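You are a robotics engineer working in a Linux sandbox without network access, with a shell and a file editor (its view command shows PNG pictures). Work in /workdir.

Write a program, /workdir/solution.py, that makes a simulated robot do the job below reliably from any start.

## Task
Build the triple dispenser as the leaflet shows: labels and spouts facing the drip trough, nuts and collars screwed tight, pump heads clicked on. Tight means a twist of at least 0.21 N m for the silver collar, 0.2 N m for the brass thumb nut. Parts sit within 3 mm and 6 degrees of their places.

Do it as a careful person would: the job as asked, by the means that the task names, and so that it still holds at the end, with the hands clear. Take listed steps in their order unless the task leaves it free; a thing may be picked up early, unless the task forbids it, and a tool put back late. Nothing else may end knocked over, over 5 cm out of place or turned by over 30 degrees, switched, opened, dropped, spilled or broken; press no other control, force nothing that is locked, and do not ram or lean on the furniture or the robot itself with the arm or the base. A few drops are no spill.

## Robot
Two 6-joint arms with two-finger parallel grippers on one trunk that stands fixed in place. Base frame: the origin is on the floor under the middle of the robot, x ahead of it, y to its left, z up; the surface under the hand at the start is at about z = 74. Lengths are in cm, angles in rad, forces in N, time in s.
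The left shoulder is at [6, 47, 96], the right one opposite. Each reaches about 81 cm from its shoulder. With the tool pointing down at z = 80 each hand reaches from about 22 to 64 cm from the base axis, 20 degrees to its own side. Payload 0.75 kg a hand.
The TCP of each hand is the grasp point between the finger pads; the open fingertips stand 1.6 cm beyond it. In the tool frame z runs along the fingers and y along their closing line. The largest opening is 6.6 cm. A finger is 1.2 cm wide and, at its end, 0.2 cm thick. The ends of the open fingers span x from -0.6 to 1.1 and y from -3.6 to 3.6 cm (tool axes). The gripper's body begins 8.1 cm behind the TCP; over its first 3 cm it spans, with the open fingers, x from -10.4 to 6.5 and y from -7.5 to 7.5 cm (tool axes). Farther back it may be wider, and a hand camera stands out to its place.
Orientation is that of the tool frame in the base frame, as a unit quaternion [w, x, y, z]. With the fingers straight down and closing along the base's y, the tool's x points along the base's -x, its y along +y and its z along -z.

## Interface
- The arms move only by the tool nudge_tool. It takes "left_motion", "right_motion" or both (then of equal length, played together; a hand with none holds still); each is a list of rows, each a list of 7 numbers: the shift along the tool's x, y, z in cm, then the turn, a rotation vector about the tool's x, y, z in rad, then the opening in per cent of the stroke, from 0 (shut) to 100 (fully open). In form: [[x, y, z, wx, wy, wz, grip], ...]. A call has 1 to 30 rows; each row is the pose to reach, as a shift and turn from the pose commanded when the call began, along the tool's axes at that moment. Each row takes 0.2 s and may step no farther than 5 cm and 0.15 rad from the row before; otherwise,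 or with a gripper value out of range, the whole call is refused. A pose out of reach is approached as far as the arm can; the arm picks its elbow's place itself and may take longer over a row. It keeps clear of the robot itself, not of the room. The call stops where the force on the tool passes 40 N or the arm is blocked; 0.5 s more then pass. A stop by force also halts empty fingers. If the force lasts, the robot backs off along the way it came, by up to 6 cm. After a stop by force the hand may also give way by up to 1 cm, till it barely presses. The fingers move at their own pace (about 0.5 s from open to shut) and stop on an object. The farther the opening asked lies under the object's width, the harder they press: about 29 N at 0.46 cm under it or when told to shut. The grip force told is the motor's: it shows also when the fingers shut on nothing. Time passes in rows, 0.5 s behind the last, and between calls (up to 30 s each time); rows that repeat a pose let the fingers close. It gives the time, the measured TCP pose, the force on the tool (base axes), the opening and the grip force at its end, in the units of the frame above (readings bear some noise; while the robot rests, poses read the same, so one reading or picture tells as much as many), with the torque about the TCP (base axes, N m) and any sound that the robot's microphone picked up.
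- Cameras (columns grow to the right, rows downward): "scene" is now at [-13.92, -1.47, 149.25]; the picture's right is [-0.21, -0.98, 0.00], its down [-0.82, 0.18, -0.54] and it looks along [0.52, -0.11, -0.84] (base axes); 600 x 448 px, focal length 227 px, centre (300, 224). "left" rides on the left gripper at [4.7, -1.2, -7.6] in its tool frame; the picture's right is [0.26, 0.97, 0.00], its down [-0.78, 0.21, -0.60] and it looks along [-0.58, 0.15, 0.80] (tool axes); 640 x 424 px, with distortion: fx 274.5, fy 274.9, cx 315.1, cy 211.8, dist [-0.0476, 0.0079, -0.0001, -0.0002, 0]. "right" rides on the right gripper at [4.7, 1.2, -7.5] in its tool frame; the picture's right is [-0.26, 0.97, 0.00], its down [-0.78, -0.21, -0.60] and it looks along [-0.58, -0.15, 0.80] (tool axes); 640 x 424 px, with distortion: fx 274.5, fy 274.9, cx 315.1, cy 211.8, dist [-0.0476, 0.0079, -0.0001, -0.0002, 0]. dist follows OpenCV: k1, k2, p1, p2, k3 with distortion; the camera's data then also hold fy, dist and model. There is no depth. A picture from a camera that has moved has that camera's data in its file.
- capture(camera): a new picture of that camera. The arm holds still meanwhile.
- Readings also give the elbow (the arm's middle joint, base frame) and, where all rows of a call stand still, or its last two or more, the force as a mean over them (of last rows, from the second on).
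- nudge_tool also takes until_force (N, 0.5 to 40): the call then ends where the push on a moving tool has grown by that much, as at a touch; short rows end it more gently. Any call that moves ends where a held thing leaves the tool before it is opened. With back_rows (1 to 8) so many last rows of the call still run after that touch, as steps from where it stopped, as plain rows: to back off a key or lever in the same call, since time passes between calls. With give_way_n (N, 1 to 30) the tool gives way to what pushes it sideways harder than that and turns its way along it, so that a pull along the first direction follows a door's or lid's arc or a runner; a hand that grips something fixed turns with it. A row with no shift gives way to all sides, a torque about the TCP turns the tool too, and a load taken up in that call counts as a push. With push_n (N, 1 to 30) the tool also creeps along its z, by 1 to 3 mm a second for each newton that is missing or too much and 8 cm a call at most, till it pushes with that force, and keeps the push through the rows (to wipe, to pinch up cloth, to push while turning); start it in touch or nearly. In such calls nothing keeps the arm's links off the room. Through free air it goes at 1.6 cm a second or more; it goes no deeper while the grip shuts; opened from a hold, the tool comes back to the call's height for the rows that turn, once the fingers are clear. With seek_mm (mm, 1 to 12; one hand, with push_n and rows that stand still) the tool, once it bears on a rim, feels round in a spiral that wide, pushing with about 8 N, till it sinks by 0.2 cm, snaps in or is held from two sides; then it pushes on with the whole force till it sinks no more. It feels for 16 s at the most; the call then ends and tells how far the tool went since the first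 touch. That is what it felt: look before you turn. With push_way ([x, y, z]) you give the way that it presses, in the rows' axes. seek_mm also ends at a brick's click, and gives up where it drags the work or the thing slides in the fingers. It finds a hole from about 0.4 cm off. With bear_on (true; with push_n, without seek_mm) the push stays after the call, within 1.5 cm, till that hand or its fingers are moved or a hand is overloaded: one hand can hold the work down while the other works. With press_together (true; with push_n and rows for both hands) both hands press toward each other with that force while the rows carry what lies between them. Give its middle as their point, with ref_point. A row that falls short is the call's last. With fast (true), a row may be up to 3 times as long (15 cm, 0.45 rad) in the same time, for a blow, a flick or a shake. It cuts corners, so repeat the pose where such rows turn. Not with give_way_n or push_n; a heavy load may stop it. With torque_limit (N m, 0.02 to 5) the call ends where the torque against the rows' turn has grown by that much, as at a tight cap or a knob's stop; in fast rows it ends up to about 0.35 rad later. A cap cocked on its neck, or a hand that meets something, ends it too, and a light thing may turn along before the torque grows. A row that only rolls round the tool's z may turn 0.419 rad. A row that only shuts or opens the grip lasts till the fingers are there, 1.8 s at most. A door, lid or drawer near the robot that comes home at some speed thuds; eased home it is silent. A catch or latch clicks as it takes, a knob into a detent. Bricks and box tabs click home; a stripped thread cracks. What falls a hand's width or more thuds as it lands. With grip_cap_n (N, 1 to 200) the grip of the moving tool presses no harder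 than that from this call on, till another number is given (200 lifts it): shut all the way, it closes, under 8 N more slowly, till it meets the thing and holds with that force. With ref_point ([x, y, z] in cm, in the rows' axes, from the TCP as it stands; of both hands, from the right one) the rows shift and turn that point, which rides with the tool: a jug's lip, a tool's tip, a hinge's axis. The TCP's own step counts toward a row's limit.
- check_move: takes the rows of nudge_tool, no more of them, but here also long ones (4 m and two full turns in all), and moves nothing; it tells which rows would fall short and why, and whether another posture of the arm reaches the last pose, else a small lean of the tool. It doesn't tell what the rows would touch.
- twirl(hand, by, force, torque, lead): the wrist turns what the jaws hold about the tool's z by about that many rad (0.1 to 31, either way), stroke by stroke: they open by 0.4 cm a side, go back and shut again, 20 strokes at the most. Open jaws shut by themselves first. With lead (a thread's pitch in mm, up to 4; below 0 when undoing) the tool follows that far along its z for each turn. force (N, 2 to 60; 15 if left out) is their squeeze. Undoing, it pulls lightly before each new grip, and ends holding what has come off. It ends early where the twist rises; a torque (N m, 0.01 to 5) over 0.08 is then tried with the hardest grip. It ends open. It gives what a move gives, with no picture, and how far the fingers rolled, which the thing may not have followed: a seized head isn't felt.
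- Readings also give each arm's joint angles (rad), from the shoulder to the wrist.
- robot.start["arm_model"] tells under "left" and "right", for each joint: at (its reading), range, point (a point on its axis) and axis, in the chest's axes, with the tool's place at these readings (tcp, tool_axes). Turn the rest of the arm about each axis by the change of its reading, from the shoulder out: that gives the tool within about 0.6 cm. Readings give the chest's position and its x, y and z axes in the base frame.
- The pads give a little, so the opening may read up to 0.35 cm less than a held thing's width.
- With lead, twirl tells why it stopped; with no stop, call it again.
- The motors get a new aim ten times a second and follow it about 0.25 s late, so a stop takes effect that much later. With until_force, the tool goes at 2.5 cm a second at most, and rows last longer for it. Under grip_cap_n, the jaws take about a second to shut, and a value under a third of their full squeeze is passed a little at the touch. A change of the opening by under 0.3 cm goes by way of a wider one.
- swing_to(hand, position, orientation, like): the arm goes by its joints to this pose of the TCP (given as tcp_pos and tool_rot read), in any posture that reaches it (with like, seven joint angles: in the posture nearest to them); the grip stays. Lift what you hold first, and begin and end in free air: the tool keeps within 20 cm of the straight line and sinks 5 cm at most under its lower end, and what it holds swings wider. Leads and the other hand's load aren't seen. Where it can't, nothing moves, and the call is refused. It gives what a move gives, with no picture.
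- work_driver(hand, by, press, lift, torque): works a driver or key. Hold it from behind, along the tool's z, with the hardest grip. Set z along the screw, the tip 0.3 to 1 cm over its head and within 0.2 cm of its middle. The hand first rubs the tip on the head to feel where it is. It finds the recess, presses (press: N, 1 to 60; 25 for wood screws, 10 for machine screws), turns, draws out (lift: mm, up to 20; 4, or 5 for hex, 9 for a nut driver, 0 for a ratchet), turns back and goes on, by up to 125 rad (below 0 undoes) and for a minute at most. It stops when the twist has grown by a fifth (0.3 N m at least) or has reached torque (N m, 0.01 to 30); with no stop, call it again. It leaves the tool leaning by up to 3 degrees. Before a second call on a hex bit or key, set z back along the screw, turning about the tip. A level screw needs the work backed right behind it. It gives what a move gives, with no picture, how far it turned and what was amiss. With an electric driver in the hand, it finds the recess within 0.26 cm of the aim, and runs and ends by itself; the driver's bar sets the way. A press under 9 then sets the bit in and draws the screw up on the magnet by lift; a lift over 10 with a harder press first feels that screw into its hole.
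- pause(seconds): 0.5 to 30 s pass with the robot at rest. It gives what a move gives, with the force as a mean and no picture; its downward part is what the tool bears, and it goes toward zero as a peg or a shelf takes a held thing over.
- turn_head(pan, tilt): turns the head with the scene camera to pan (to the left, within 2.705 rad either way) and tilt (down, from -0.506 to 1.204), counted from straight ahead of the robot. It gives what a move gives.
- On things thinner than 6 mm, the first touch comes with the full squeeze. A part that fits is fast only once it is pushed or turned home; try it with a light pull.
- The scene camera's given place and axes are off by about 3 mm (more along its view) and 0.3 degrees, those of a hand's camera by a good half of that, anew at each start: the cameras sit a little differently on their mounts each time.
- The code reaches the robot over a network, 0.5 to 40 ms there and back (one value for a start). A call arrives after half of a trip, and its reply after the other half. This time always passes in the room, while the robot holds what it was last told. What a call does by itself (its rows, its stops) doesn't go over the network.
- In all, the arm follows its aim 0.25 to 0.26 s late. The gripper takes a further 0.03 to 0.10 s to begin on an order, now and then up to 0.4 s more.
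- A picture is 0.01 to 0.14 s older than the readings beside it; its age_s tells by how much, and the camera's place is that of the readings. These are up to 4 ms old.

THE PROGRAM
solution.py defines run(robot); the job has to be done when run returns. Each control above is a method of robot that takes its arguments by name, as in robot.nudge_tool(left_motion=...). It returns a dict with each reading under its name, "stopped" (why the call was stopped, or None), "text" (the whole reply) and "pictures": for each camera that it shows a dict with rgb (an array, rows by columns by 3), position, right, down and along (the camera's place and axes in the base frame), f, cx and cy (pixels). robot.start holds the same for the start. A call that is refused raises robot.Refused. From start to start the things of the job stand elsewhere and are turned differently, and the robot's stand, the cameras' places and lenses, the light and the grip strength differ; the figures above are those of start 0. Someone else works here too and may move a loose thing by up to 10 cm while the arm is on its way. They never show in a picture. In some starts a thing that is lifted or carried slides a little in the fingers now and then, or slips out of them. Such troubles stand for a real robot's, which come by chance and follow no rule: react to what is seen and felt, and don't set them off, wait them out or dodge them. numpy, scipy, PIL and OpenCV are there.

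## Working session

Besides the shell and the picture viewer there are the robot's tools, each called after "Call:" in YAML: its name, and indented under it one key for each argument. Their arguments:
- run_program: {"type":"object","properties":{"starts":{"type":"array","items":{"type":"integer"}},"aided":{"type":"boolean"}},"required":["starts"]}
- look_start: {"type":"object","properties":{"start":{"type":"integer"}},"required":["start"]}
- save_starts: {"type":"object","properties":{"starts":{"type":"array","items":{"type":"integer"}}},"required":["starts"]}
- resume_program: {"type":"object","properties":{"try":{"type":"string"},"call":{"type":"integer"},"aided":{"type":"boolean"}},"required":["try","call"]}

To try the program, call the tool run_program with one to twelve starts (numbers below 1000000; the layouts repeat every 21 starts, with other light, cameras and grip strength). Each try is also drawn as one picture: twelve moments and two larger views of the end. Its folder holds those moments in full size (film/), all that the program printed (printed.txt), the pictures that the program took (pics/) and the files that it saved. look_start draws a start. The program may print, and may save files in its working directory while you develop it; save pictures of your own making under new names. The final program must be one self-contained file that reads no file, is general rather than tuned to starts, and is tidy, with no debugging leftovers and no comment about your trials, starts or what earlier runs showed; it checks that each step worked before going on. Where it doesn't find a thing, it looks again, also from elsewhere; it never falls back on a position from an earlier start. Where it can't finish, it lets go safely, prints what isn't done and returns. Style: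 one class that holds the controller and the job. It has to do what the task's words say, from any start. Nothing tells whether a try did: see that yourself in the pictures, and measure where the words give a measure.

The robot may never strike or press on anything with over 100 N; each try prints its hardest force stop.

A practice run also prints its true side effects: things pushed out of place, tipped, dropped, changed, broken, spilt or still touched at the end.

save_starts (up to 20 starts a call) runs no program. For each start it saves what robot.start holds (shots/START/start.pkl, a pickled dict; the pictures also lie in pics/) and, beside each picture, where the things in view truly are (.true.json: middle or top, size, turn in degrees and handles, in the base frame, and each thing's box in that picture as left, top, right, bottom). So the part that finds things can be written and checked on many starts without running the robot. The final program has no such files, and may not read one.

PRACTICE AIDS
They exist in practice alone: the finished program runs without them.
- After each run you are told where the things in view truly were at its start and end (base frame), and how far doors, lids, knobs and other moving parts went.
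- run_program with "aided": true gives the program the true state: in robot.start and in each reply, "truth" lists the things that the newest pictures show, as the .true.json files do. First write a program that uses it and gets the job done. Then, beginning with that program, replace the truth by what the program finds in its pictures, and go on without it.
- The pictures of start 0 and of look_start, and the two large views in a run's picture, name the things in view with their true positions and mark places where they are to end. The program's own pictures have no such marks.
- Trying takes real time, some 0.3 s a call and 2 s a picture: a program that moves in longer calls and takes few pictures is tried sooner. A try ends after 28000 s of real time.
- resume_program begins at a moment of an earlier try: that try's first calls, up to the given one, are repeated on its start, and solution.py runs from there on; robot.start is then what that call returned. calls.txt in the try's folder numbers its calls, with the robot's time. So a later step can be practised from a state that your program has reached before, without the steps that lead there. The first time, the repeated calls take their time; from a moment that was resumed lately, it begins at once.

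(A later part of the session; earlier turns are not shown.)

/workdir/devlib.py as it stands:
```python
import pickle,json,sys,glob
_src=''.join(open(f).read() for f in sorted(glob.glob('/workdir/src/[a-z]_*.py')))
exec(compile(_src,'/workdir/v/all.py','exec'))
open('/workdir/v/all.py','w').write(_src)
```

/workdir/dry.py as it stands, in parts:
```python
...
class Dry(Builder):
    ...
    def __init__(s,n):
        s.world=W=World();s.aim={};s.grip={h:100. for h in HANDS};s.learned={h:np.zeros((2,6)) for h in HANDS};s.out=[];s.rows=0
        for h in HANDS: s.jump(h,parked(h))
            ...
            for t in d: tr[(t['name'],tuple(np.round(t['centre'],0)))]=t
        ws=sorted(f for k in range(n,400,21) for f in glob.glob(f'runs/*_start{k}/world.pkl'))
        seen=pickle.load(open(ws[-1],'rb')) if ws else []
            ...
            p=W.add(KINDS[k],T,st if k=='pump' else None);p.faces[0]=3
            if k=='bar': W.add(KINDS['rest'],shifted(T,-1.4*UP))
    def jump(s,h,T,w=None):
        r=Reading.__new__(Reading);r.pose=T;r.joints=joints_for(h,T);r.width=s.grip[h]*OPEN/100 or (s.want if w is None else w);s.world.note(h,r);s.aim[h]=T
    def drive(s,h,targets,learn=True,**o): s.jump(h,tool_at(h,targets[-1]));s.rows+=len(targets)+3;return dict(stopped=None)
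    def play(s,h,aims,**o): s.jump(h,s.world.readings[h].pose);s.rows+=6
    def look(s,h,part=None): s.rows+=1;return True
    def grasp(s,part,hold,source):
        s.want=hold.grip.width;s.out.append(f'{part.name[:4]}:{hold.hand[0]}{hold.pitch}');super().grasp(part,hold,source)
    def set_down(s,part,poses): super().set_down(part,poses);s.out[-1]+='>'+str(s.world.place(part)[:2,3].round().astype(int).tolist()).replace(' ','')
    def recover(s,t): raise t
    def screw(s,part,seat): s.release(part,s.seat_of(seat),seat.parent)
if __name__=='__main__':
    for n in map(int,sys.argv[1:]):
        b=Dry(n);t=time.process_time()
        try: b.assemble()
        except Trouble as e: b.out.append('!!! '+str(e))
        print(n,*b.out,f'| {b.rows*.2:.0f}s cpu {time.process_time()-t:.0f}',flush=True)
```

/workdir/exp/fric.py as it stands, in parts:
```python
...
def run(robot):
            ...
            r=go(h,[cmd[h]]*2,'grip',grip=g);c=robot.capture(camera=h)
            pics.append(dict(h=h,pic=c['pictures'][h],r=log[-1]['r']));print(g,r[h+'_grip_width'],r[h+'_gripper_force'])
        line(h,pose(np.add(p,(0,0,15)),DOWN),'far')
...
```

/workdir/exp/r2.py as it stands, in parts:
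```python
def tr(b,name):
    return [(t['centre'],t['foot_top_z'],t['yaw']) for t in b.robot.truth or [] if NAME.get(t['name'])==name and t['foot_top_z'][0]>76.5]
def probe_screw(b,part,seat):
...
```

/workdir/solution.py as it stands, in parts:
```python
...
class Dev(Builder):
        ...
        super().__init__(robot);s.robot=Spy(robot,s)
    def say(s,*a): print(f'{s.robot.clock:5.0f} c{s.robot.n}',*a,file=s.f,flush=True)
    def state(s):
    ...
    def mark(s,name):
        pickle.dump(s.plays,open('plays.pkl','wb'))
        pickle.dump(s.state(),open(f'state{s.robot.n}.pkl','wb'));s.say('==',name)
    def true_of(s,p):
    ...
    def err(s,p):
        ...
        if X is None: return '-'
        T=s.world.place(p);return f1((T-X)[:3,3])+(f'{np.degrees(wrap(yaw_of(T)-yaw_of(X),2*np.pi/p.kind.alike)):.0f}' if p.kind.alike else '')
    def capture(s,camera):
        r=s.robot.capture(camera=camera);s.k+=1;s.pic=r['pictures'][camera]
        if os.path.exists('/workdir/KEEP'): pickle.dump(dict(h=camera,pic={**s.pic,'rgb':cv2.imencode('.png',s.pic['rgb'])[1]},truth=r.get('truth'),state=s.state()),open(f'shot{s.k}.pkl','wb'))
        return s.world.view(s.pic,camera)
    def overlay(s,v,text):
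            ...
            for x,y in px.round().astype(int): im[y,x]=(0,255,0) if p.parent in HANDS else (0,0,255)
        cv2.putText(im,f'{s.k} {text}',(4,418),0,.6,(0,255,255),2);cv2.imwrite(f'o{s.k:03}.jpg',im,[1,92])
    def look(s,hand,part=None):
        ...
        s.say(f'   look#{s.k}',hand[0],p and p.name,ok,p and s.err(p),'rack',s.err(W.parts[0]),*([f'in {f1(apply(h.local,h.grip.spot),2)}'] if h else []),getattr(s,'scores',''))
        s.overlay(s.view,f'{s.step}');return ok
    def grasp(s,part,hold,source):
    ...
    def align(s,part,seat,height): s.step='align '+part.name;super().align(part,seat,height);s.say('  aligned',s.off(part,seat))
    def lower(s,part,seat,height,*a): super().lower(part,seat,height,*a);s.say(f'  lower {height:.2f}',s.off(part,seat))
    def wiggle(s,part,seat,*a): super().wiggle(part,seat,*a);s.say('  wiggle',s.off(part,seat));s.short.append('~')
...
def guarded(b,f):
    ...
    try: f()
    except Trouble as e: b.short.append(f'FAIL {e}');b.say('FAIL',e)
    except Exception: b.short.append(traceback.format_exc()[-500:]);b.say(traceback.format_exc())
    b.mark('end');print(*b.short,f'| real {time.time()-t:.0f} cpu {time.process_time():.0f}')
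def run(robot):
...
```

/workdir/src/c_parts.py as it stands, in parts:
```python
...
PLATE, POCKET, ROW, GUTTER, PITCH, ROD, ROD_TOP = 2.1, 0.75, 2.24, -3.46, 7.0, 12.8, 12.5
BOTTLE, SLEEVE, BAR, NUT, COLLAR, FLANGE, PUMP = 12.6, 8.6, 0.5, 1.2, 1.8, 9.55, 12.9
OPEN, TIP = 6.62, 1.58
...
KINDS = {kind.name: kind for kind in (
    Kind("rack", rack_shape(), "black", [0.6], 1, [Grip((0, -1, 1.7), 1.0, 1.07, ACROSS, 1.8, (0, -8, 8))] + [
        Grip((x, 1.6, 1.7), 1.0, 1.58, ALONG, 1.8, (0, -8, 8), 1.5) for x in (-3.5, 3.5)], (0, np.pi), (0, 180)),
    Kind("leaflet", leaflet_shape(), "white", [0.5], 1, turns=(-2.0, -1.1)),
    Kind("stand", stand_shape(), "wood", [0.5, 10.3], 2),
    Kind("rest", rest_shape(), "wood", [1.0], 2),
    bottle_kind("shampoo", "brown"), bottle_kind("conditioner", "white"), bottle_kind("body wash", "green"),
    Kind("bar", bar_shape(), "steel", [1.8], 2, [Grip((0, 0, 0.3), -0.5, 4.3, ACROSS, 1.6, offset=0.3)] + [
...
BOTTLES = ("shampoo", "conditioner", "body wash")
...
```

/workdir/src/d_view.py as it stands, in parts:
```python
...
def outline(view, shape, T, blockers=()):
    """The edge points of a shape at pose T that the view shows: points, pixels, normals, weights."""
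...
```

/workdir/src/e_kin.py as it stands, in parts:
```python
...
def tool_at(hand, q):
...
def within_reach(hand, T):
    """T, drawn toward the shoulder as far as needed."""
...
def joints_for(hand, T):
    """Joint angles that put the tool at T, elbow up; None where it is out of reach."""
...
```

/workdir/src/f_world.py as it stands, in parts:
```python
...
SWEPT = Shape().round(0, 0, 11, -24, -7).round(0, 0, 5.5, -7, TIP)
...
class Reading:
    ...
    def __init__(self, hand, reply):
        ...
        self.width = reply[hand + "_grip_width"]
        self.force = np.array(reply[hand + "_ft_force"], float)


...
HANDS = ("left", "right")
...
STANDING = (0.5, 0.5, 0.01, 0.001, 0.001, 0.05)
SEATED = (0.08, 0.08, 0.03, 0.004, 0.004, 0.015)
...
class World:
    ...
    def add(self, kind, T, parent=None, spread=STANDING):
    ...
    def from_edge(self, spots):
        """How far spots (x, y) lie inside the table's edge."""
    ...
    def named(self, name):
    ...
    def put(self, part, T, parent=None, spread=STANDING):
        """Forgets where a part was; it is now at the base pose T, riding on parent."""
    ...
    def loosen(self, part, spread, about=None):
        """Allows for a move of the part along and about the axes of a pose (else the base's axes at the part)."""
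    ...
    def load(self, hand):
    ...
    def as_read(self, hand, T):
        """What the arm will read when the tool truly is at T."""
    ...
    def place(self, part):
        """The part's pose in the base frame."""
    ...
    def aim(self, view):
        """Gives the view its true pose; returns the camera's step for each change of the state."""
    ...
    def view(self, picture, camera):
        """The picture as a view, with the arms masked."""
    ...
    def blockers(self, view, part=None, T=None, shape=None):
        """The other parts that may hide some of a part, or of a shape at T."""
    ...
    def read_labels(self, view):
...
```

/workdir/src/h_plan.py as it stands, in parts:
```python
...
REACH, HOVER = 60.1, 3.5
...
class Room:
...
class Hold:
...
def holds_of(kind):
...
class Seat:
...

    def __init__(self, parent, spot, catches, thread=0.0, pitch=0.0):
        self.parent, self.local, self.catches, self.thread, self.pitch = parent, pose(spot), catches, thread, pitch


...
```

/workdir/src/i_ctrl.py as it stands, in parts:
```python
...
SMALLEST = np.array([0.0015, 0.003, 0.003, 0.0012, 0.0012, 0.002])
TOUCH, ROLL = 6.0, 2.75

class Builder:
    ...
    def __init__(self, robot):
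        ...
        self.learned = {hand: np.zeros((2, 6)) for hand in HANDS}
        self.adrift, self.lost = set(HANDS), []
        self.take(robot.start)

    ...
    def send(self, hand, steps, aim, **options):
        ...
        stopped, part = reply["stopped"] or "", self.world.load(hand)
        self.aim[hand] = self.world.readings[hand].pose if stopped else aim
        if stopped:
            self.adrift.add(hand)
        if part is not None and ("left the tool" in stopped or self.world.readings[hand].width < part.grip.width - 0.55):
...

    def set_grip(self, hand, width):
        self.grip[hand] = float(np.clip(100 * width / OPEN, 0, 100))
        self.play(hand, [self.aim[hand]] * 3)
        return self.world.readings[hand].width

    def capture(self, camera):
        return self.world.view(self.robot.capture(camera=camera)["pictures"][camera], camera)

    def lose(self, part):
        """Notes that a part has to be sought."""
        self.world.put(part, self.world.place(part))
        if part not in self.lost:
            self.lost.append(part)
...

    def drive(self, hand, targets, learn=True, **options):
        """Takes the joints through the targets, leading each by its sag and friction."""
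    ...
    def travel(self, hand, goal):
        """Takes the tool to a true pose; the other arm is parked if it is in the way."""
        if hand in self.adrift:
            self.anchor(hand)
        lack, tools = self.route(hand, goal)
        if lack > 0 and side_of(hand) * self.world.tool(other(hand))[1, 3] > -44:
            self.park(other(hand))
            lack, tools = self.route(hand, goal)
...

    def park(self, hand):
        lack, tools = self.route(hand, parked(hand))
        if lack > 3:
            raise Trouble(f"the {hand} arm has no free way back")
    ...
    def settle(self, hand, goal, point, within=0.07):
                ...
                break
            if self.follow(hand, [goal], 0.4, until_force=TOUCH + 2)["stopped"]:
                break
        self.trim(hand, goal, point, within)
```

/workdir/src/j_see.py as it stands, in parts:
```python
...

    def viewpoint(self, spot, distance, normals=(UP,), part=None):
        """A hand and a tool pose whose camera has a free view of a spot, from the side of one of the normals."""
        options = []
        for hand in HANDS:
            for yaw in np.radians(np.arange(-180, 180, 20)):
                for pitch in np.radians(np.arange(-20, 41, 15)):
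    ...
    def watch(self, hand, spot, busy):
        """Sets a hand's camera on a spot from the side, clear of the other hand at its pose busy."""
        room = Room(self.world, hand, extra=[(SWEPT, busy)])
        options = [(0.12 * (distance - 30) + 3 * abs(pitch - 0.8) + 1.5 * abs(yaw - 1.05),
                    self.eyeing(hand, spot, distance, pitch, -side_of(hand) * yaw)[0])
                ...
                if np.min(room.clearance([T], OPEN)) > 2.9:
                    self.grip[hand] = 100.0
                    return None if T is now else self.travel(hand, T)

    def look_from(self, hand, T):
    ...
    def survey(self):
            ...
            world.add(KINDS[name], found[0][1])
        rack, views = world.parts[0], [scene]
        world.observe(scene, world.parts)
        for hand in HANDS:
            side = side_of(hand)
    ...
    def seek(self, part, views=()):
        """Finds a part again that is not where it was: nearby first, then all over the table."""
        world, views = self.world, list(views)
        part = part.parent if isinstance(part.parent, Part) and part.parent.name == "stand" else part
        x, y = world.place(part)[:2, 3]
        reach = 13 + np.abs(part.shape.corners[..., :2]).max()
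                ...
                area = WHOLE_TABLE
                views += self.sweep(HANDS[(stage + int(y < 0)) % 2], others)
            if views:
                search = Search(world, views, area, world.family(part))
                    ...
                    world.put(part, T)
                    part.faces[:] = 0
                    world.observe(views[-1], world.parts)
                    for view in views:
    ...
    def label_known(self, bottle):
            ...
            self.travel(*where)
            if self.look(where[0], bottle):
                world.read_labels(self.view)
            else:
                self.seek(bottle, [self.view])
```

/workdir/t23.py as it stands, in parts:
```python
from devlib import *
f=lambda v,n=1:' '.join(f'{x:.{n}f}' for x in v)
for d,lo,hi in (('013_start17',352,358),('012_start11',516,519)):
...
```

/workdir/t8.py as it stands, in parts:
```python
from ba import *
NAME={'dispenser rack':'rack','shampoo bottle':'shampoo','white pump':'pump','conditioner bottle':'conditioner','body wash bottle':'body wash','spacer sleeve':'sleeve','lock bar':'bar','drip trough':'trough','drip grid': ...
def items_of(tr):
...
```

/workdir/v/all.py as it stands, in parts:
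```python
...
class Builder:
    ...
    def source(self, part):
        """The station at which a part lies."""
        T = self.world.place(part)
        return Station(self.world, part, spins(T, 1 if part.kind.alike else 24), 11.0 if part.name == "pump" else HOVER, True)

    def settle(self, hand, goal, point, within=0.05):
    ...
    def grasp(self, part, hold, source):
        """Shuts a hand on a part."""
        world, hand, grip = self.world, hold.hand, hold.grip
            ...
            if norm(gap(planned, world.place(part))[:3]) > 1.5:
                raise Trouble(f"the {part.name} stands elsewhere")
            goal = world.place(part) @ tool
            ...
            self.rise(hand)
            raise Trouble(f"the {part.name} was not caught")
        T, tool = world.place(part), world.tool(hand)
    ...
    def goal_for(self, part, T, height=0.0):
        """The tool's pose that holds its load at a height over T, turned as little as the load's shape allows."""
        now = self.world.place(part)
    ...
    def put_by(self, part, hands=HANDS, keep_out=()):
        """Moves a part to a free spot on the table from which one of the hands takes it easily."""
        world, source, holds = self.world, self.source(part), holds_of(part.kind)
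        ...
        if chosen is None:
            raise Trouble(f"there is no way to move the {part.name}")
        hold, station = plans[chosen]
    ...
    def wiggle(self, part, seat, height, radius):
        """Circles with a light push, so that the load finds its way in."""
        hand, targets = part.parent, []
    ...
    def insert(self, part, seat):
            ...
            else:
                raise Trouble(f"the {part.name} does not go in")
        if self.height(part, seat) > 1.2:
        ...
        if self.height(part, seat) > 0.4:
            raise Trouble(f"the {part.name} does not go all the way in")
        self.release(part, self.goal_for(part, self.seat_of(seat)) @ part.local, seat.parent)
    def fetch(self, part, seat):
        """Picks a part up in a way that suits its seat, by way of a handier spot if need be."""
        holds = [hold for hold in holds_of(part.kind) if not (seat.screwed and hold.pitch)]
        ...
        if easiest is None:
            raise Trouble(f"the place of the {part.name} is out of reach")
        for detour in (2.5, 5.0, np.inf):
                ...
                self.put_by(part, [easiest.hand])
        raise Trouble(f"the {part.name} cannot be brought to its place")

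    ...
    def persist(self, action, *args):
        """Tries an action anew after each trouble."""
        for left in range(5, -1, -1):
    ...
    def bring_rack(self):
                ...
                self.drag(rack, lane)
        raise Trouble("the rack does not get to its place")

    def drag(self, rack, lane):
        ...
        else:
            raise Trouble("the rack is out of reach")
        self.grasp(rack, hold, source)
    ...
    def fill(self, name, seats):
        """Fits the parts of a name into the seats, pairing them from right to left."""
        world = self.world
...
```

```bash
cd /workdir && cat > t24.py <<'E'
from devlib import *
np.set_printoptions(precision=2,suppress=True,linewidth=200)
for run in sys.argv[1:]:
    P=pickle.load(open(f'runs/{run}/plays.pkl','rb'))
    for p in P:
        if 'drag' in p['fn'] and p['load']=='rack':
            h=p['h'];A=tool_at(h,p['aims'][-1]);B=tool_at(h,p['q']);C=tool_at(h,p['q0'])
            print(run,p['n'],h,len(p['aims']),'from',C[:3,3],'aim',A[:3,3],'got',B[:3,3],'dq',1000*(p['aims'][-1]-p['q']).round(3),p['f'],(p['stop'] or '')[:50])
E
python3 t24.py 011_start11 011_start4 011_start9 2>&1 | cut -c1-260
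```

```text
Traceback (most recent call last):
  File "/workdir/t24.py", line 4, in <module>
    P=pickle.load(open(f'runs/{run}/plays.pkl','rb'))
                  ~~~~^^^^^^^^^^^^^^^^^^^^^^^^^^^^^^
FileNotFoundError: [Errno 2] No such file or directory: 'runs/011_start11/plays.pkl'
```

```bash
cd /workdir && ls runs/*/plays.pkl; grep -n "^13[0-3]\b\|^ *13[0-3]" runs/011_start11/calls.txt | cut -c1-400; for r in runs/01[01]_*; do echo $r $(grep -A9 "== drag" $r/log.txt | grep -E "dragged|!" | cut -c1-90 | tr '\n' ' '); done
```

```text
runs/012_start11/plays.pkl
runs/013_start0/plays.pkl
runs/013_start16/plays.pkl
runs/013_start17/plays.pkl
130:130 224.7 s nudge_tool
131:131 228.6 s nudge_tool
132:132 232.2 s nudge_tool
133:133 236.1 s nudge_tool
runs/010_start0
runs/010_start1
runs/010_start10
runs/010_start12
runs/010_start14
runs/010_start15
runs/010_start3
runs/010_start6
runs/011_start11 229 c131 ! nudge_tool stopped in row 17 (left hand): the arm was blocked; the commande 232 c132 ! nudge_tool stopped in row 15 (left hand): the arm was blocked; the commande 242 c138 dragged [32.0 -7.2] 88 273 c157 dragged [36.5 -5.9] 90
runs/011_start4 157 c79 dragged [28.8 -6.5] -92 188 c99 dragged [31.3 -6.1] -88
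runs/011_start9 162 c75 dragged [29.5 -6.0] -92 191 c93 dragged [30.6 -5.3] -94grep: runs/010_start0/log.txt: No such file or directory
grep: runs/010_start1/log.txt: No such file or directory
grep: runs/010_start10/log.txt: No such file or directory
grep: runs/010_start12/log.txt: No such file or directory
grep: runs/010_start14/log.txt: No such file or directory
grep: runs/010_start15/log.txt: No such file or directory
grep: runs/010_start3/log.txt: No such file or directory
grep: runs/010_start6/log.txt: No such file or directory
```

```bash
cd /workdir && cat > src/k_hand.py <<'E'

    # -------------------------------------------------------------- picking up and setting down

    def source(self, part):
        """The station at which a part lies."""
        T = self.world.place(part)
        return Station(self.world, part, spins(T, 1 if part.kind.alike else 24), 11.0 if part.name == "pump" else HOVER, True)

    def grasp(self, part, hold, source):
        """Shuts a hand on a part."""
        world, hand, grip = self.world, hold.hand, hold.grip
        planned = world.place(part)
        tool = inv(planned) @ source.best(hold)[1] @ hold.tool
        self.grip[hand] = 100 * grip.opening / OPEN
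        self.travel(hand, shifted(planned @ tool, UP * HOVER))
        world.loosen(part, (0.15, 0.15, 0, 0, 0, 0.02) if part.parent is None else SEATED)
        for heights in ((HOVER - 0.7, 0.1), ()):
            if not self.look(hand, part):
                self.lose(part)
                raise Trouble(f"the {part.name} is not where it was")
            if norm(gap(planned, world.place(part))[:3]) > 1.5:
                raise Trouble(f"the {part.name} stands elsewhere")
            goal = world.place(part) @ tool
            if heights:
                self.sink(hand, [shifted(goal, UP * height) for height in heights], 0.5)
        self.settle(hand, goal, apply(inv(tool), grip.spot), 0.08)
        if world.tool(hand)[2, 3] - goal[2, 3] > grip.spot[2] - grip.floor - 0.15:
            raise Trouble(f"the fingers do not get around the {part.name}")
        if abs(self.set_grip(hand, 0) - grip.width + 0.05) > 0.45:
            self.set_grip(hand, grip.opening)
            raise Trouble(f"the {part.name} was not caught")
        T, tool = world.place(part), world.tool(hand)
        world.put(part, shifted(T, -tool[:3, 1] * apply(inv(tool) @ T, grip.spot)[1]), hand, np.zeros(6))
        world.loosen(part, (0.1, 0.03, 0.12, 0.015, 0.04, 0.02), tool)
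        part.grip = grip

    def pick(self, part, hold, source):
        self.grasp(part, hold, source)
        self.rise(hold.hand, source.rise)

    def goal_for(self, part, T, height=0.0):
        """The tool's pose that holds its load at a height over T, turned as little as the load's shape allows."""
        now = self.world.place(part)
        spin = wrap(yaw_of(inv(T) @ now), 2 * np.pi / part.kind.alike if part.kind.alike else 1e-9)
        T = T @ pose(rot=turn((0, 0, yaw_of(inv(T) @ now) - spin)))
        return shifted(T, UP * height) @ inv(part.local)

    def handiest(self, part, poses, height):
        """The one of the poses to which the load is best brought from a height over it."""
        hold = Hold(part.parent, part.grip, inv(part.local), 0, 0)
        T = Station(self.world, part, poses, height).best(hold)[1]
        return min(poses, key=lambda T: strain(hold.hand, shifted(T @ hold.tool, UP * height), 60.4)) if T is None else T

    def release(self, part, T, parent=None):
        """Opens the hand on a part that now stands at T."""
        hand = part.parent
        self.relax(hand)
        self.world.put(part, T, parent, STANDING if parent is None else SEATED)
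        self.set_grip(hand, part.grip.loose)

    def set_down(self, part, poses):
        hand, T = part.parent, self.handiest(part, poses, 1.8)
        self.travel(hand, shifted(T, 1.8 * UP) @ inv(part.local))
        self.look(hand)
        self.lower(part, T, -0.7)
        now = self.world.place(part)
        self.release(part, standing(*now[:2, 3], yaw_of(now)))
        self.rise(hand)

    def put_by(self, part, hands=HANDS, keep_out=()):
        """Moves a part to a free spot on the table from which one of the hands takes it easily."""
        world, source, holds = self.world, self.source(part), holds_of(part.kind)
        spots = free_spots(world, part, keep_out)
        grips = np.array([T[:3, 3] for T, _ in spots]).reshape(-1, 3) + UP * (part.kind.grips[0].spot[2] + HOVER)
        first = np.min([np.maximum(reach_cost(hand, grips), best_hold([hold for hold in holds if hold.hand == hand], [source])[0])
                        for hand in HANDS], 0)
        later = np.min([reach_cost(hand, grips) for hand in hands], 0)
        later += 0.015 * np.linalg.norm(grips - world.place(part)[:3, 3], axis=1) + [0.12 * max(4.5 - left, 0) ** 2 for _, left in spots]
        plans = {}

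        def cost_of(k):
            station = Station(world, part, spins(spots[k][0], 2 if part.kind.alike == 2 else 24))
            cost, hold = best_hold(holds, [source, station])
            plans[k] = hold, station
            return 0.5 * cost + later[k]

        bounds = 0.5 * first + later + 0.15
        order = np.argsort(bounds)
        chosen = cheapest([(bounds[k], k) for k in np.r_[order[:30], order[30:1500:21]]], cost_of)[1]
        if chosen is None:
            raise Trouble(f"there is no way to move the {part.name}")
        hold, station = plans[chosen]
        self.pick(part, hold, source)
        self.set_down(part, station.poses)

    # -------------------------------------------------------------- fitting

    def seat_of(self, seat):
        return self.world.place(seat.parent) @ seat.local

    def height(self, part, seat):
        return self.world.place(part)[2, 3] - self.seat_of(seat)[2, 3]

    def sink(self, hand, tools, speed, force=TOUCH):
        """Moves through true poses till the tool touches something, and takes the push off it there."""
        touched = bool(self.follow(hand, tools, speed, False, until_force=force)["stopped"])
        if touched:
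            self.relax(hand)
        return touched

    def lower(self, part, T, height, speed=0.25, force=TOUCH):
        """Lowers the load to a height over the pose T, or till it bears on something."""
        start = self.world.place(part)[2, 3] - T[2, 3]
        return self.sink(part.parent, [self.goal_for(part, T, level) for level in np.linspace(start, height, 5)[1:]], speed, force)

    def witness(self, hand):
        """The other hand's camera looks at what a hand is doing on the rack."""
        if self.watching == other(hand):
            self.world.loosen(self.rack, (0.05, 0.05, 0, 0, 0, 0.003))
            if not self.look(other(hand), self.rack):
                self.lose(self.rack)
                raise Trouble("the rack is not where it was")

    def align(self, part, seat, height):
        """Holds the load exactly over its seat, by what both cameras show of the two."""
        hand = part.parent
        for again in range(3):
            if again < 2:
                self.witness(hand)
            self.look(hand)
            goal = self.goal_for(part, self.seat_of(seat), height)
            miss = gap(self.world.place(part), goal @ part.local)
            if norm(miss[:2]) < 0.07 and abs(miss[5]) < 0.008 and abs(miss[2]) < 0.3 and norm(miss[3:5]) < 0.03:
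                break
            self.settle(hand, goal, part.local[:3, 3], 0.06)

    def wiggle(self, part, seat, radius):
        """Circles with a light push, so that the load finds its way in."""
        hand, targets = part.parent, []
        goal = self.goal_for(part, self.seat_of(seat), self.height(part, seat) - 0.25)
        twist = radius / max(np.abs(part.shape.corners[..., 0]).max(), 4) * (part.kind.alike > 0)
        for k in range(1, 31):
            size, angle = min(k / 22, 1, (30 - k) / 4), k * np.pi / 3.3
            step = size * np.r_[radius * np.cos(angle), radius * np.sin(angle), 0, 0, 0, twist * np.sin(0.62 * angle)]
            targets.append(joints_for(hand, within_reach(hand, self.world.as_read(hand, stepped(goal, step)))))
        self.drive(hand, targets, False, until_force=30)
        self.world.loosen(self.rack, (0.1, 0.1, 0, 0, 0, 0.006))

    def enter(self, part, seat, catch, depth):
        """Gets the load past a height at which it may catch, by a depth or more."""
        for radius in (0.25, 0.4, 0.6, 0.4):
            self.align(part, seat, catch + 0.5)
            for rubbed in (False, True):
                self.lower(part, self.seat_of(seat), catch - depth - 0.4)
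                if self.height(part, seat) < catch - depth:
                    return
                if not rubbed:
                    self.wiggle(part, seat, radius)
            self.rise(part.parent, 0.6)
        raise Trouble(f"the {part.name} does not go in")

    def insert(self, part, seat):
        """Lowers the load into its seat and lets go of it there."""
        hand, over = part.parent, seat.catches[0] + 1.2
        T = self.handiest(part, spins(self.seat_of(seat), part.kind.alike or 24), over)
        self.watch(other(hand), T[:3, 3] + UP * seat.catches[0], T @ inv(part.local))
        self.travel(hand, shifted(T, UP * over) @ inv(part.local))
        for catch in seat.catches:
            if self.height(part, seat) > catch + 1.5:
                self.lower(part, self.seat_of(seat), catch + 0.7, 0.5)
            self.enter(part, seat, catch, min(0.45, (catch - seat.thread) / 2))
        for radius in (0.2, 0.4, 0):
            self.lower(part, self.seat_of(seat), seat.thread - 0.6, 0.35)
            if self.height(part, seat) < seat.thread + 0.3:
                break
            if not radius:
                raise Trouble(f"the {part.name} does not go all the way in")
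            self.wiggle(part, seat, radius)
        if seat.clicks:
            self.click(part, seat)
        self.release(part, self.goal_for(part, self.seat_of(seat), seat.thread) @ part.local, seat.parent)
        self.rise(hand, seat.catches[0] + 0.5 if part.name == "collar" else HOVER)
        if not self.look(hand, part):
            self.lose(part)
            raise Trouble(f"the {part.name} did not stay in its place")

    def click(self, part, seat):
        """Presses the load home till it is heard."""
        for force in (12, 20, 30):
            if "snap" not in self.heard:
                self.lower(part, self.seat_of(seat), self.height(part, seat) - force / 15, 0.2, force)
        if "snap" not in self.heard:
            raise Trouble(f"the {part.name} does not click")

    def fetch(self, part, seat):
        """Picks a part up in a way that suits its seat, by way of a handier spot if need be."""
        holds = holds_of(part.kind)
        target = Station(self.world, part, spins(self.seat_of(seat), part.kind.alike or 24), seat.catches[0] + 1.2)
        least, easiest = best_hold(holds, [target])
        if easiest is None:
            raise Trouble(f"the place of the {part.name} is out of reach")
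        for detour in (2.5, 5.0, np.inf):
            if part.name not in BOTTLES or self.label_known(part):
                source = self.source(part)
                cost, hold = best_hold(holds, [source, target], np.inf if part.name == "pump" else least + detour)
                if hold is not None and (cost < least + detour or part.name == "pump"):
                    return self.pick(part, hold, source)
            if part.name != "pump":
                self.put_by(part, [easiest.hand])
        raise Trouble(f"the {part.name} cannot be brought to its place")

    # -------------------------------------------------------------- screwing

    def around(self, hand, part, roll, above=0.0):
        """The upright tool pose, with the last joint at roll, whose fingertips flank a threaded part."""
        world = self.world
        T = pose(world.place(part)[:3, 3] + UP * (TIP + 0.35 + above), DOWN)
        q = joints_for(hand, world.as_read(hand, T))
        return T @ pose(rot=turn((0, 0, roll - q[5])))

    def screw(self, part, seat):
        """Runs a threaded part down with a light grip, and tightens it with a hard one."""
        world, grip = self.world, part.kind.grips[0]
        hand = min(HANDS, key=lambda hand: norm(self.seat_of(seat)[:2, 3] - SHOULDER[hand][:2]) - 5 * (hand == "right"))
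        self.watch(other(hand), self.seat_of(seat)[:3, 3], self.around(hand, part, 0))
        self.grip[hand] = 100 * (grip.width + 1.4) / OPEN
        self.travel(hand, self.around(hand, part, -ROLL, HOVER))
        self.look(hand)
        self.sink(hand, [self.around(hand, part, -ROLL, above) for above in (HOVER - 0.7, 0)], 0.5)
        seated = firm = 0
        for _ in range(int(seat.thread / seat.pitch * 1.6) + 6):
            self.witness(hand)
            self.look(hand)
            self.settle(hand, self.around(hand, part, -ROLL), np.zeros(3))
            if abs(self.set_grip(hand, 0, 200 if seated else 12) - grip.width + 0.1) > 0.4:
                raise Trouble(f"the {part.name} was not caught on its thread")
            start = self.joints(hand)[5]
            self.follow(hand, [shifted(world.tool(hand), -UP * (0.1 + seat.pitch / 2 * (not seated)))], 0.4, False, until_force=20)
            if seated:
                stopped = self.roll(hand, start + 2.0, 0.07, torque_limit=TIGHT)["stopped"]
            else:
                stopped = self.roll(hand, ROLL, torque_limit=0.1)["stopped"]
            turned = self.joints(hand)[5] - start
            sunk = min(seat.pitch * turned / (2 * np.pi), max(self.height(part, seat), 0))
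            part.local = shifted(part.local, -UP * sunk)
            world.loosen(part, (0, 0, sunk / 2, 0, 0, 0))
            firm = firm + 1 if seated and stopped else 0
            seated = bool(stopped)
            self.relax(hand)
            self.set_grip(hand, grip.width + 1.4)
            if firm == 2:
                break
            self.roll(hand, -ROLL)
        self.rise(hand, HOVER + 2)
        self.witness(hand)
        self.look(hand)
        if firm < 2 or self.height(part, seat) > 0.35:
            raise Trouble(f"the {part.name} does not get tight")
E
python3 - <<'E'
import re
p='/workdir/src/i_ctrl.py';s=open(p).read()
s=s.replace("TOUCH, ROLL = 6.0, 2.75","TOUCH, ROLL, TIGHT = 6.0, 2.75, 0.3")
s=s.replace("""        self.adrift, self.lost = set(HANDS), []
""","""        self.adrift, self.lost, self.heard = set(HANDS), [], ""
        self.rack = self.watching = None
""")
s=s.replace("""        self.aim[hand] = self.world.readings[hand].pose if stopped else aim
""","""        self.aim[hand] = self.world.readings[hand].pose if stopped else aim
        self.heard += "".join(line for line in reply["text"].splitlines() if line.startswith("heard"))
""")
s=s.replace("""    def set_grip(self, hand, width):
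        self.grip[hand] = float(np.clip(100 * width / OPEN, 0, 100))
        self.play(hand, [self.aim[hand]] * 3)
""","""    def set_grip(self, hand, width, force=200):
        self.grip[hand] = float(np.clip(100 * width / OPEN, 0, 100))
        self.play(hand, [self.aim[hand]] * 3, grip_cap_n=force)
""")
s=s.replace("""        self.world.put(part, self.world.place(part))
        if part""","""        T = self.world.place(part)
        self.world.put(part, standing(*T[:2, 3], yaw_of(T)))
        if part""")
s=s.replace("""        if hand in self.adrift:
            self.anchor(hand)
        lack""","""        if hand in self.adrift:
            self.anchor(hand)
        if hand == self.watching:
            self.watching = None
        lack""")
s=s.replace("""    def park(self, hand):
""","""    def park(self, hand):
        self.watching = None
""")
s=s.replace("""            if self.follow(hand, [goal], 0.4, until_force=TOUCH + 2)["stopped"]:
                break""","""            if self.sink(hand, [goal], 0.4):
                break""")
open(p,'w').write(s)
p='/workdir/src/j_see.py';s=open(p).read()
s=s.replace("""        room = Room(self.world, hand, extra=[(SWEPT, busy)])
""","""        room, self.watching = Room(self.world, hand, extra=[(SWEPT, busy)]), None
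""")
s=s.replace("""                    self.grip[hand] = 100.0
                    return None if T is now else self.travel(hand, T)
""","""                    if T is not now:
                        self.grip[hand] = 100.0
                        self.travel(hand, T)
                    self.watching = hand
                    return
""")
s=s.replace("""        options = []
        for hand in HANDS:
            for yaw""","""        options = []
        for hand in self.free_hands():
            for yaw""")
s=s.replace("""    def viewpoint(self""","""    def free_hands(self):
        return [hand for hand in HANDS if self.world.load(hand) is None]

    def viewpoint(self""")
s=s.replace("""        rack, views = world.parts[0], [scene]
""","""        rack, views = world.parts[0], [scene]
        self.rack = rack
""")
s=s.replace("""        world, views = self.world, list(views)
        part = part.parent if isinstance(part.parent, Part) and part.parent.name == "stand" else part
""","""        world, views = self.world, list(views)
""")
s=s.replace("""                views += self.sweep(HANDS[(stage + int(y < 0)) % 2], others)
""","""                views += [view for hand in self.free_hands() if hand == HANDS[(stage + int(y < 0)) % 2] for view in self.sweep(hand, others)]
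""")
s=s.replace("""                    part.faces[:] = 0
                    world.observe""","""                    self.lost.remove(part)
                    part.faces[:] = 0
                    world.observe""")
s=s.replace("""            if self.look(where[0], bottle):
                world.read_labels(self.view)
            else:
                self.seek(bottle, [self.view])
""","""            if not self.look(where[0], bottle):
                self.lose(bottle)
                raise Trouble(f"the {bottle.name} is not where it was")
            world.read_labels(self.view)
""")
open(p,'w').write(s)
p='/workdir/src/h_plan.py';s=open(p).read()
s=s.replace("""    def __init__(self, parent, spot, catches, thread=0.0, pitch=0.0):
        self.parent, self.local, self.catches, self.thread, self.pitch = parent, pose(spot), catches, thread, pitch
""","""    def __init__(self, parent, spot, catches, thread=0.0, pitch=0.0, clicks=False):
        self.parent, self.local, self.catches = parent, pose(spot), catches
        self.thread, self.pitch, self.clicks = thread, pitch, clicks
""")
open(p,'w').write(s)
E
cat > src/l_job.py <<'E'

    # -------------------------------------------------------------- the job

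    def persist(self, action, *args):
        """Tries an action anew after each trouble."""
        for left in range(5, -1, -1):
            try:
                while self.lost:
                    self.seek(self.lost[0], [self.view])
                return action(*args)
            except Trouble as trouble:
                self.recover(trouble)
                if not left:
                    raise

    def recover(self, trouble):
        """Takes the hands away from what they were at."""
        for hand in HANDS:
            if self.world.load(hand) is None and self.grip[hand] == 0:
                self.set_grip(hand, self.world.readings[hand].width + 1.0)
            if hand != self.watching and self.world.tool(hand)[2, 3] < TABLE + 22:
                self.rise(hand, HOVER)

    def rack_home(self):
        """Where the rack has to stand for the arms to reach all its seats from straight above."""
        yaw = np.copysign(np.pi / 2, yaw_of(self.world.place(self.rack)))
        for x in np.arange(35, 41, 0.5):
            home = standing(x, np.sqrt(55.3 ** 2 - (x - 6) ** 2) - 54, yaw) @ pose((0, -ROW, 0))
            if self.world.from_edge(apply(home, self.rack.shape.skin)[:, :2]).min() > 2.5:
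                break
        return home

    def bring_rack(self):
        """Clears a lane and slides the rack home."""
        world, rack = self.world, self.rack
        home = self.rack_home()
        for _ in range(12):
            T = world.place(rack)
            way = gap(T, home)
            if norm(way[:2]) < 1.3 and abs(way[5]) < 0.12:
                return
            lane = [stepped(T, way * share) for share in np.linspace(0, 1, 7)]
            room = Room(world, None, world.parts, [(rack.shape, at) for at in lane[1:]])
            blocking = [part for part in world.parts if part.kind.grips and part is not rack and part.parent is None
                        and world.place(part)[2, 3] < TABLE + 0.5
                        and room.distance(apply(world.place(part), part.shape.skin), table=False).min() < 1.5]
            if blocking:
                part = max(blocking, key=lambda thing: thing.shape.box[1][2])
                hands = ["right"] if part.name in ("collar", "head") else HANDS
                self.put_by(part, hands, [(rack.shape, at) for at in lane])
            else:
                self.drag(lane)
        raise Trouble("the rack does not get to its place")

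    def drag(self, lane):
        """Slides the rack along a lane, as far as one hand can."""
        world, rack = self.world, self.rack
        source = self.source(rack)
        for count in (7, 4, 2):
            hold = best_hold(holds_of(rack.kind), [source] + [Station(world, rack, [T]) for T in lane[1:count]])[1]
            if hold is not None:
                break
        else:
            raise Trouble("the rack is out of reach")
        self.grasp(rack, hold, source)
        hand, tools = hold.hand, [shifted(T, 0.2 * UP) @ inv(rack.local) for T in lane[1:count]]
        self.follow(hand, tools, 0.5, False, until_force=30)
        for _ in range(2):
            miss = gap(world.tool(hand), tools[-1]) * (1, 1, 0, 0, 0, 1)
            if norm(miss[:2]) > 0.7 or abs(miss[5]) > 0.06:
                beyond = miss * min(0.7, 1.2 / norm(miss[:2]))
                self.follow(hand, [stepped(tools[-1], beyond)], 0.4, False, until_force=30)
        now = world.place(rack)
        self.release(rack, standing(*now[:2, 3], yaw_of(now)))
        self.rise(hand)
        self.grip[hand] = 100.0
        self.rise(hand, 7.0)
        world.loosen(rack, (0.5, 0.5, 0, 0, 0, 0.1))
        if not self.look(hand, rack):
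            self.lose(rack)
            raise Trouble("the rack is not where it was")

    def fit(self, part, seat):
        if part.parent is not seat.parent:
            self.heard = ""
            if part.parent not in HANDS:
                self.fetch(part, seat)
            self.insert(part, seat)
        if seat.thread:
            self.screw(part, seat)
        part.fitted = True

    def fill(self, name, seats):
        """Fits the parts of a name into the seats, pairing them from right to left."""
        world = self.world
        parts = sorted(world.named(name), key=lambda part: world.place(part)[1, 3])
        for part, seat in zip(parts, sorted(seats, key=lambda seat: self.seat_of(seat)[1, 3])):
            self.persist(self.fit, part, seat)

    def build(self):
        world = self.world
        views = self.survey()
        for shift in (-4, 4):
            if self.take_stock(views):
                views += [view for hand in HANDS for view in self.sweep(hand, world.parts, shift)]
            else:
                break
        self.assemble()

    def assemble(self):
        world, rack = self.world, self.rack
        bottles, deck = [world.named(name)[0] for name in BOTTLES], PLATE + SLEEVE + BAR
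        self.persist(self.bring_rack)
        self.fill("trough", [Seat(rack, (0, GUTTER, POCKET), [PLATE - POCKET])])
        self.fill("grid", [Seat(world.named("trough")[0], (0, 0, 0.28), [2.27])])
        pockets = [Seat(rack, (k * PITCH, ROW, POCKET), [PLATE - POCKET]) for k in (-1, 0, 1)]
        for name, seat in sorted(zip(BOTTLES, pockets), key=lambda pair: self.seat_of(pair[1])[1, 3]):
            self.fill(name, [seat])
        self.fill("sleeve", [Seat(rack, (x, ROW, PLATE), [ROD_TOP - PLATE]) for x in (-ROD, ROD)])
        self.fill("bar", [Seat(rack, (0, ROW, deck - BAR), [POCKET + BOTTLE - deck + BAR, ROD_TOP - deck + BAR])])
        self.fill("nut", [Seat(rack, (x, ROW, deck), [ROD_TOP - deck], 0.7, 0.14) for x in (-ROD, ROD)])
        self.fill("pump", [Seat(bottle, (0, 0, BOTTLE - FLANGE), [FLANGE, 2.55]) for bottle in bottles])
        self.fill("collar", [Seat(bottle, (0, 0, 11.2), [4.75, 3.1, 1.55], 0.9, 0.4) for bottle in bottles])
        self.fill("head", [Seat(bottle, (0, 0, 14.95), [1.0], clicks=True) for bottle in bottles])
E
python3 -c "import devlib"; grep -h -B1 -A1 "heard" runs/013_start1*/log.txt | cut -c1-150 | head
```

```text
  297 c234 == rests
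  321 c236   ! twirl the grip shut on nothing heard: thud
  321 c236   TEXT {'hand': 'right', 'by': 6.28, 'force': 15, 'torque': 0.3, 'lead': 2.0} ['heard: thud', 'fingers rolled: 2.618', 'strokes: 2', 'stopp
  321 c237 twirled [0.24 -0.42 1.49][4.1 -1.1 -0.1] [] 0.0 [0.64 0.57 1.30 -0.00 1.27 1.64]
--
  359 c261   F [1.4 1.1 0.8]
  361 c262   ! nudge_tool None heard: snap
  361 c262   lower -0.40 [0.07 0.11 -0.16][0.2 -0.2 -0.2]
--
  543 c380 == rests
```

```bash
cd /workdir && python3 - <<'E'
p='/workdir/src/i_ctrl.py';s=open(p).read()
s=s.replace("""        T = self.world.place(part)
        self.world.put(part, standing""","""        part = part.parent if part.parent in self.world.named("stand") else part
        T = self.world.place(part)
        self.world.put(part, standing""")
open(p,'w').write(s)
E
cat > exp/dev.py <<'E'
import pickle,time,os,traceback,re
NAME={'dispenser rack':'rack','shampoo bottle':'shampoo','white pump':'pump','conditioner bottle':'conditioner','body wash bottle':'body wash','spacer sleeve':'sleeve','lock bar':'bar','drip trough':'trough','drip grid':'grid','silver collar':'collar','black pump head':'head','brass thumb nut':'nut'}
cv2.setNumThreads(1)
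def f1(v,n=1): return '['+' '.join(f'{x:.{n}f}' for x in np.ravel(v))+']'
class Spy:
    def __init__(s,robot,owner): s.r=robot;s.o=owner;s.start=robot.start;s.n=0;s.clock=0;s.truth=None;s.Refused=robot.Refused;s.seen=set()
    def __getattr__(s,k):
        f=getattr(s.r,k)
        def g(**a):
            s.n+=1;r=f(**a);s.clock=r.get('clock',s.clock);s.truth=r.get('truth',s.truth) if k=='capture' else s.truth;s.reply=r
            t=r.get('text','');h='left' if 'left_motion' in a else 'right'
            snd=[l for l in t.splitlines() if l.startswith('heard')]
            opt={x:y for x,y in a.items() if 'motion' not in x}
            if k=='nudge_tool' and (r.get('stopped') or snd or 'torque_limit' in a or 'seek_mm' in a):
                st=r.get('stopped') or '';key=re.sub(r'[\d.]+','',st)
                if key in s.seen: st=re.sub(r'stopped in row (\d+) \(\w+ hand\): (.{0,18}).*',r'r\1 \2',st)
                s.seen.add(key)
                s.o.say('     !',*[f'{x[:3]}={y}' for x,y in opt.items()],f"/{len(a[h+'_motion'])}",st,*snd,'F',f1(r[h+'_ft_force'],0),f"M{r[h+'_wrist_torque'][2]:.2f}")
            elif k!='nudge_tool' and (r.get('stopped') or snd): s.o.say('     !',k,r.get('stopped'),*snd)
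            if k=='twirl' or a.get('seek_mm'): s.o.say('  TEXT',[l for l in t.splitlines() if not l.startswith(('left_','right_','chest','head','clock'))])
            return r
        return g
class Dev(Builder):
    def __init__(s,robot):
        s.f=open('log.txt','w');s.plays=[];s.k=0;s.step='';s.short=[];s.shots=[]
        super().__init__(robot);s.robot=Spy(robot,s)
    def say(s,*a): print(f'{s.robot.clock:5.0f} c{s.robot.n}',*a,file=s.f,flush=True)
    def state(s):
        W=s.world;ix=lambda p:W.parts.index(p) if isinstance(p,Part) else p
        return dict(mean=W.mean,cov=W.cov,table=W.table,parts=[(p.name,p.slot,ix(p.parent),p.local,p.faces,p.fitted,p.grip and p.kind.grips.index(p.grip)) for p in W.parts],aim=s.aim,grip=s.grip,learned=s.learned,rd={h:vars(r) for h,r in W.readings.items()},n=s.robot.n,lost=[ix(p) for p in s.lost])
    def play(s,hand,aims,**o):
        a0,q0=s.aim[hand],s.joints(hand);r=super().play(hand,aims,**o);h=s.world.load(hand)
        s.plays.append(dict(h=hand,n=s.robot.n,t=s.robot.clock,a0=joints_for(hand,a0),q0=q0,aims=[joints_for(hand,T) for T in aims],q=s.joints(hand),stop=r['stopped'],load=h and h.name,step=s.step,f=s.world.readings[hand].force,o=o,fn=[x.name for x in traceback.extract_stack()[-8:-1]]));return r
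    def mark(s,name):
        pickle.dump(s.plays,open('plays.pkl','wb'))
        pickle.dump(s.state(),open(f'state{s.robot.n}.pkl','wb'));s.say('==',name)
    def true_of(s,p):
        T=s.world.place(p);c=[]
        for t in s.robot.truth or []:
            if NAME.get(t['name'])==p.name:
                X=standing(*t['centre'][:2],np.radians(t['yaw']),t['foot_top_z'][0])@pose((0,1.7*(p.name=='head'),0));c.append((norm(gap(T,X)[:3]),X))
        c=[x for x in c if x[0]<4 or len(s.world.named(p.name))==1]
        return min(c,key=lambda a:a[0])[1] if c else None
    def err(s,p):
        X=s.true_of(p)
        if X is None: return '-'
        T=s.world.place(p);return f1((T-X)[:3,3],2)+(f'{np.degrees(wrap(yaw_of(T)-yaw_of(X),2*np.pi/p.kind.alike)):.0f}' if p.kind.alike else '')
    def capture(s,camera):
        r=s.robot.capture(camera=camera);s.k+=1;s.pic=r['pictures'][camera]
        if os.path.exists('/workdir/KEEP'): pickle.dump(dict(h=camera,pic={**s.pic,'rgb':cv2.imencode('.png',s.pic['rgb'])[1]},truth=r.get('truth'),state=s.state()),open(f'shot{s.k}.pkl','wb'))
        return s.world.view(s.pic,camera)
    def overlay(s,v,text):
        W=s.world;im=np.ascontiguousarray(v.rgb[...,::-1])
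        for p in W.parts:
            px=outline(v,p.shape,W.place(p))[1]
            if len(px): px=outline(v,p.shape,W.place(p),W.blockers(v,p))[1]
            for x,y in px.round().astype(int): im[y,x]=(0,255,0) if p.parent in HANDS else (0,0,255)
        cv2.putText(im,f'{s.k} {text}',(4,418),0,.6,(0,255,255),2);cv2.imwrite(f'o{s.k:03}.jpg',im,[1,92])
    def look(s,hand,part=None):
        ok=super().look(hand,part);W=s.world;h=W.load(hand) or W.load(other(hand));p=h or part;seat=getattr(s,'seat',None)
        s.say(f'   #{s.k}',hand[0],'' if ok else 'NOT SEEN',p and p.name,p and s.err(p),*(['rack',s.err(s.rack)] if s.robot.truth else []),*([s.off(h,seat)] if h and seat else []),*([f'h {s.height(s.thing,seat):.2f}'] if s.step.startswith('screw') else []))
        s.overlay(s.view,f'{s.step}');return ok
    def grasp(s,part,hold,source):
        s.seat=None;s.step='grasp '+part.name;s.say('grasp',part.name,hold.hand,hold.pitch,f1(s.world.place(part)[:3,3]));super().grasp(part,hold,source);s.say('  in',f1(apply(part.local,part.grip.spot),2))
    def set_grip(s,hand,w,*a):
        r=super().set_grip(hand,w,*a)
        if w==0: s.say('  width',r,s.robot.reply[hand+'_gripper_force'])
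        return r
    def set_down(s,part,poses): s.step='down '+part.name;super().set_down(part,poses);s.say('down',part.name,f1(s.world.place(part)[:3,3]));s.short.append('>'+part.name[:2])
    def off(s,part,seat): T=s.world.place(part);g=gap(s.goal_for(part,s.seat_of(seat))@part.local,T);return f1(g[:3],2)+f1(np.degrees(g[3:]))
    def insert(s,part,seat): s.seat=seat;s.step='insert '+part.name;super().insert(part,seat)
    def screw(s,part,seat): s.seat=seat;s.thing=part;s.step='screw '+part.name;s.mark(s.step);super().screw(part,seat)
    def roll(s,hand,to,*a,**o):
        q=s.joints(hand)[5];r=super().roll(hand,to,*a,**o)
        if o: s.say(f'  rolled {s.joints(hand)[5]-q:.2f}')
        return r
    def lower(s,part,T,height,*a):
        r=super().lower(part,T,height,*a);s.say(f'  lower {height:.2f}',s.off(part,s.seat) if s.seat else f'{s.world.place(part)[2,3]-T[2,3]:.2f}','F',f1(s.world.readings[part.parent].force,0));return r
    def wiggle(s,part,seat,*a): super().wiggle(part,seat,*a);s.say('  wiggle',*a,s.off(part,seat));s.short.append('~')
    def seek(s,part,*a): s.mark('seek '+part.name);s.short.append('seek:'+part.name);super().seek(part,*a);s.say('  found',f1(s.world.place(part)[:3,3]),s.err(part))
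    def label_known(s,b): f=f1(b.faces);k=super().label_known(b);s.say('label',b.name,f,k);return k
    def watch(s,hand,*a): super().watch(hand,*a);s.watching or s.say('NO WITNESS')
    def recover(s,t): s.say('TROUBLE',t);s.short.append(f'<{t}>');super().recover(t)
    def fit(s,part,seat): s.mark('fit '+part.name);super().fit(part,seat);s.short.append(part.name[:2])
    def drag(s,lane): s.mark('drag to '+f1(lane[-1][:2,3]));super().drag(lane);s.say('dragged',f1(s.world.place(s.rack)[:2,3]),f'{np.degrees(yaw_of(s.world.place(s.rack))):.0f}');s.short.append('D')
    def assemble(s):
        s.mark('assemble');pickle.dump([(p.name,s.world.place(p),p.faces) for p in s.world.parts]+[('table',s.world.table,0)],open('world.pkl','wb'));super().assemble()
def guarded(b,f):
    t=time.time()
    try: f()
    except Trouble as e: b.short.append(f'FAIL {e}');b.say('FAIL',e)
    except Exception: b.short.append(traceback.format_exc()[-500:]);b.say(traceback.format_exc())
    b.mark('end');print(*b.short,f'| real {time.time()-t:.0f} cpu {time.process_time():.0f}')
def run(robot):
    b=Dev(robot);guarded(b,b.build)
E
python3 - <<'E'
s=open('/workdir/dry.py').read()
a=s.index("    def drive(");b=s.index("if __name__")
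s=s[:a]+'''    def drive(s,h,targets,learn=True,**o): s.jump(h,tool_at(h,targets[-1]));s.rows+=len(targets)+3;return dict(stopped=None)
    def play(s,h,aims,**o): s.jump(h,s.world.readings[h].pose);s.rows+=6
    def look(s,h,part=None): s.rows+=1;s.looks+=1;return True
    def anchor(s,h): pass
    def roll(s,h,to,pace=.41,**o):
        q=s.joints(h).copy();s.rows+=abs(to-q[5])/pace+3;q[5]=to
        if pace>.1: s.jump(h,tool_at(h,q))
        return dict(stopped=bool(o) and s.height(*s.sc)<.01)
    def lower(s,part,T,height,*a): return super().lower(part,T,max(height,s.floor),*a)
    def click(s,*a): pass
    def insert(s,part,seat): s.floor=seat.thread;super().insert(part,seat)
    def screw(s,part,seat): s.sc=part,seat;s.want=part.kind.grips[0].width;super().screw(part,seat)
    def watch(s,h,*a):
        super().watch(h,*a)
        if not s.watching: s.out.append('NOWIT')
    def park(s,h): s.out.append('park');super().park(h)
    def grasp(s,part,hold,source):
        s.floor=0;s.want=hold.grip.width;s.out.append(f'{part.name[:4]}:{hold.hand[0]}{hold.pitch}');super().grasp(part,hold,source)
    def set_down(s,part,poses): super().set_down(part,poses);s.out[-1]+='>'+str(s.world.place(part)[:2,3].round().astype(int).tolist()).replace(' ','')
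    def recover(s,t): raise t
'''+s[b:]
s=s.replace("s.out=[];s.rows=0","s.out=[];s.rows=s.looks=0;s.adrift=set();s.lost=[];s.watching=None")
s=s.replace("            if k=='bar': W.add(KINDS['rest'],shifted(T,-1.4*UP))\n","            if k=='bar': W.add(KINDS['rest'],shifted(T,-1.4*UP))\n        s.rack=W.named('rack')[0]\n")
s=s.replace("cpu {time","looks {b.looks} cpu {time")
open('/workdir/dry.py','w').write(s)
E
timeout 500 python3 dry.py 0 11
```

```text
0 sham:l0>[45,14] grid:r7>[27,-38] trou:r0>[57,-58] nut:l0>[30,15] rack:r0 trou:r0 grid:r0 body:l28 cond:l28>[48,-5] cond:r7 park park sham:l0 park slee:l21>[45,-5] slee:r0 park slee:l0 bar:r35>[40,-31] bar:r0 nut:l21 park>[47,-3] nut:r7 park nut:l0 park pump:r0 pump:r0 pump:r7 coll:r0 coll:r0 coll:r7 head:r0 head:r0 !!! there is no way to move the head | 1157s looks 262 cpu 54
11 trou:l0>[27,25] head:r0>[45,-31] head:r7>[32,-48] head:r0>[55,-48] coll:r0>[35,-28] rack:l14 trou:l14 park grid:r0 sham:l0>[28,12] sham:r14 park park cond:l14 body:l0 park slee:l0>[25,7] slee:r0 park park slee:l0 bar:l21>[50,0] bar:r21 park nut:l0 park>[28,12] nut:r14 park park nut:l7 pump:r0 pump:r0 pump:r7 coll:r0 park coll:r35 park>[53,-13] coll:r0 coll:r35 park>[50,7] coll:l7 park head:r7 head:r0 head:r0 | 1287s looks 273 cpu 68
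```

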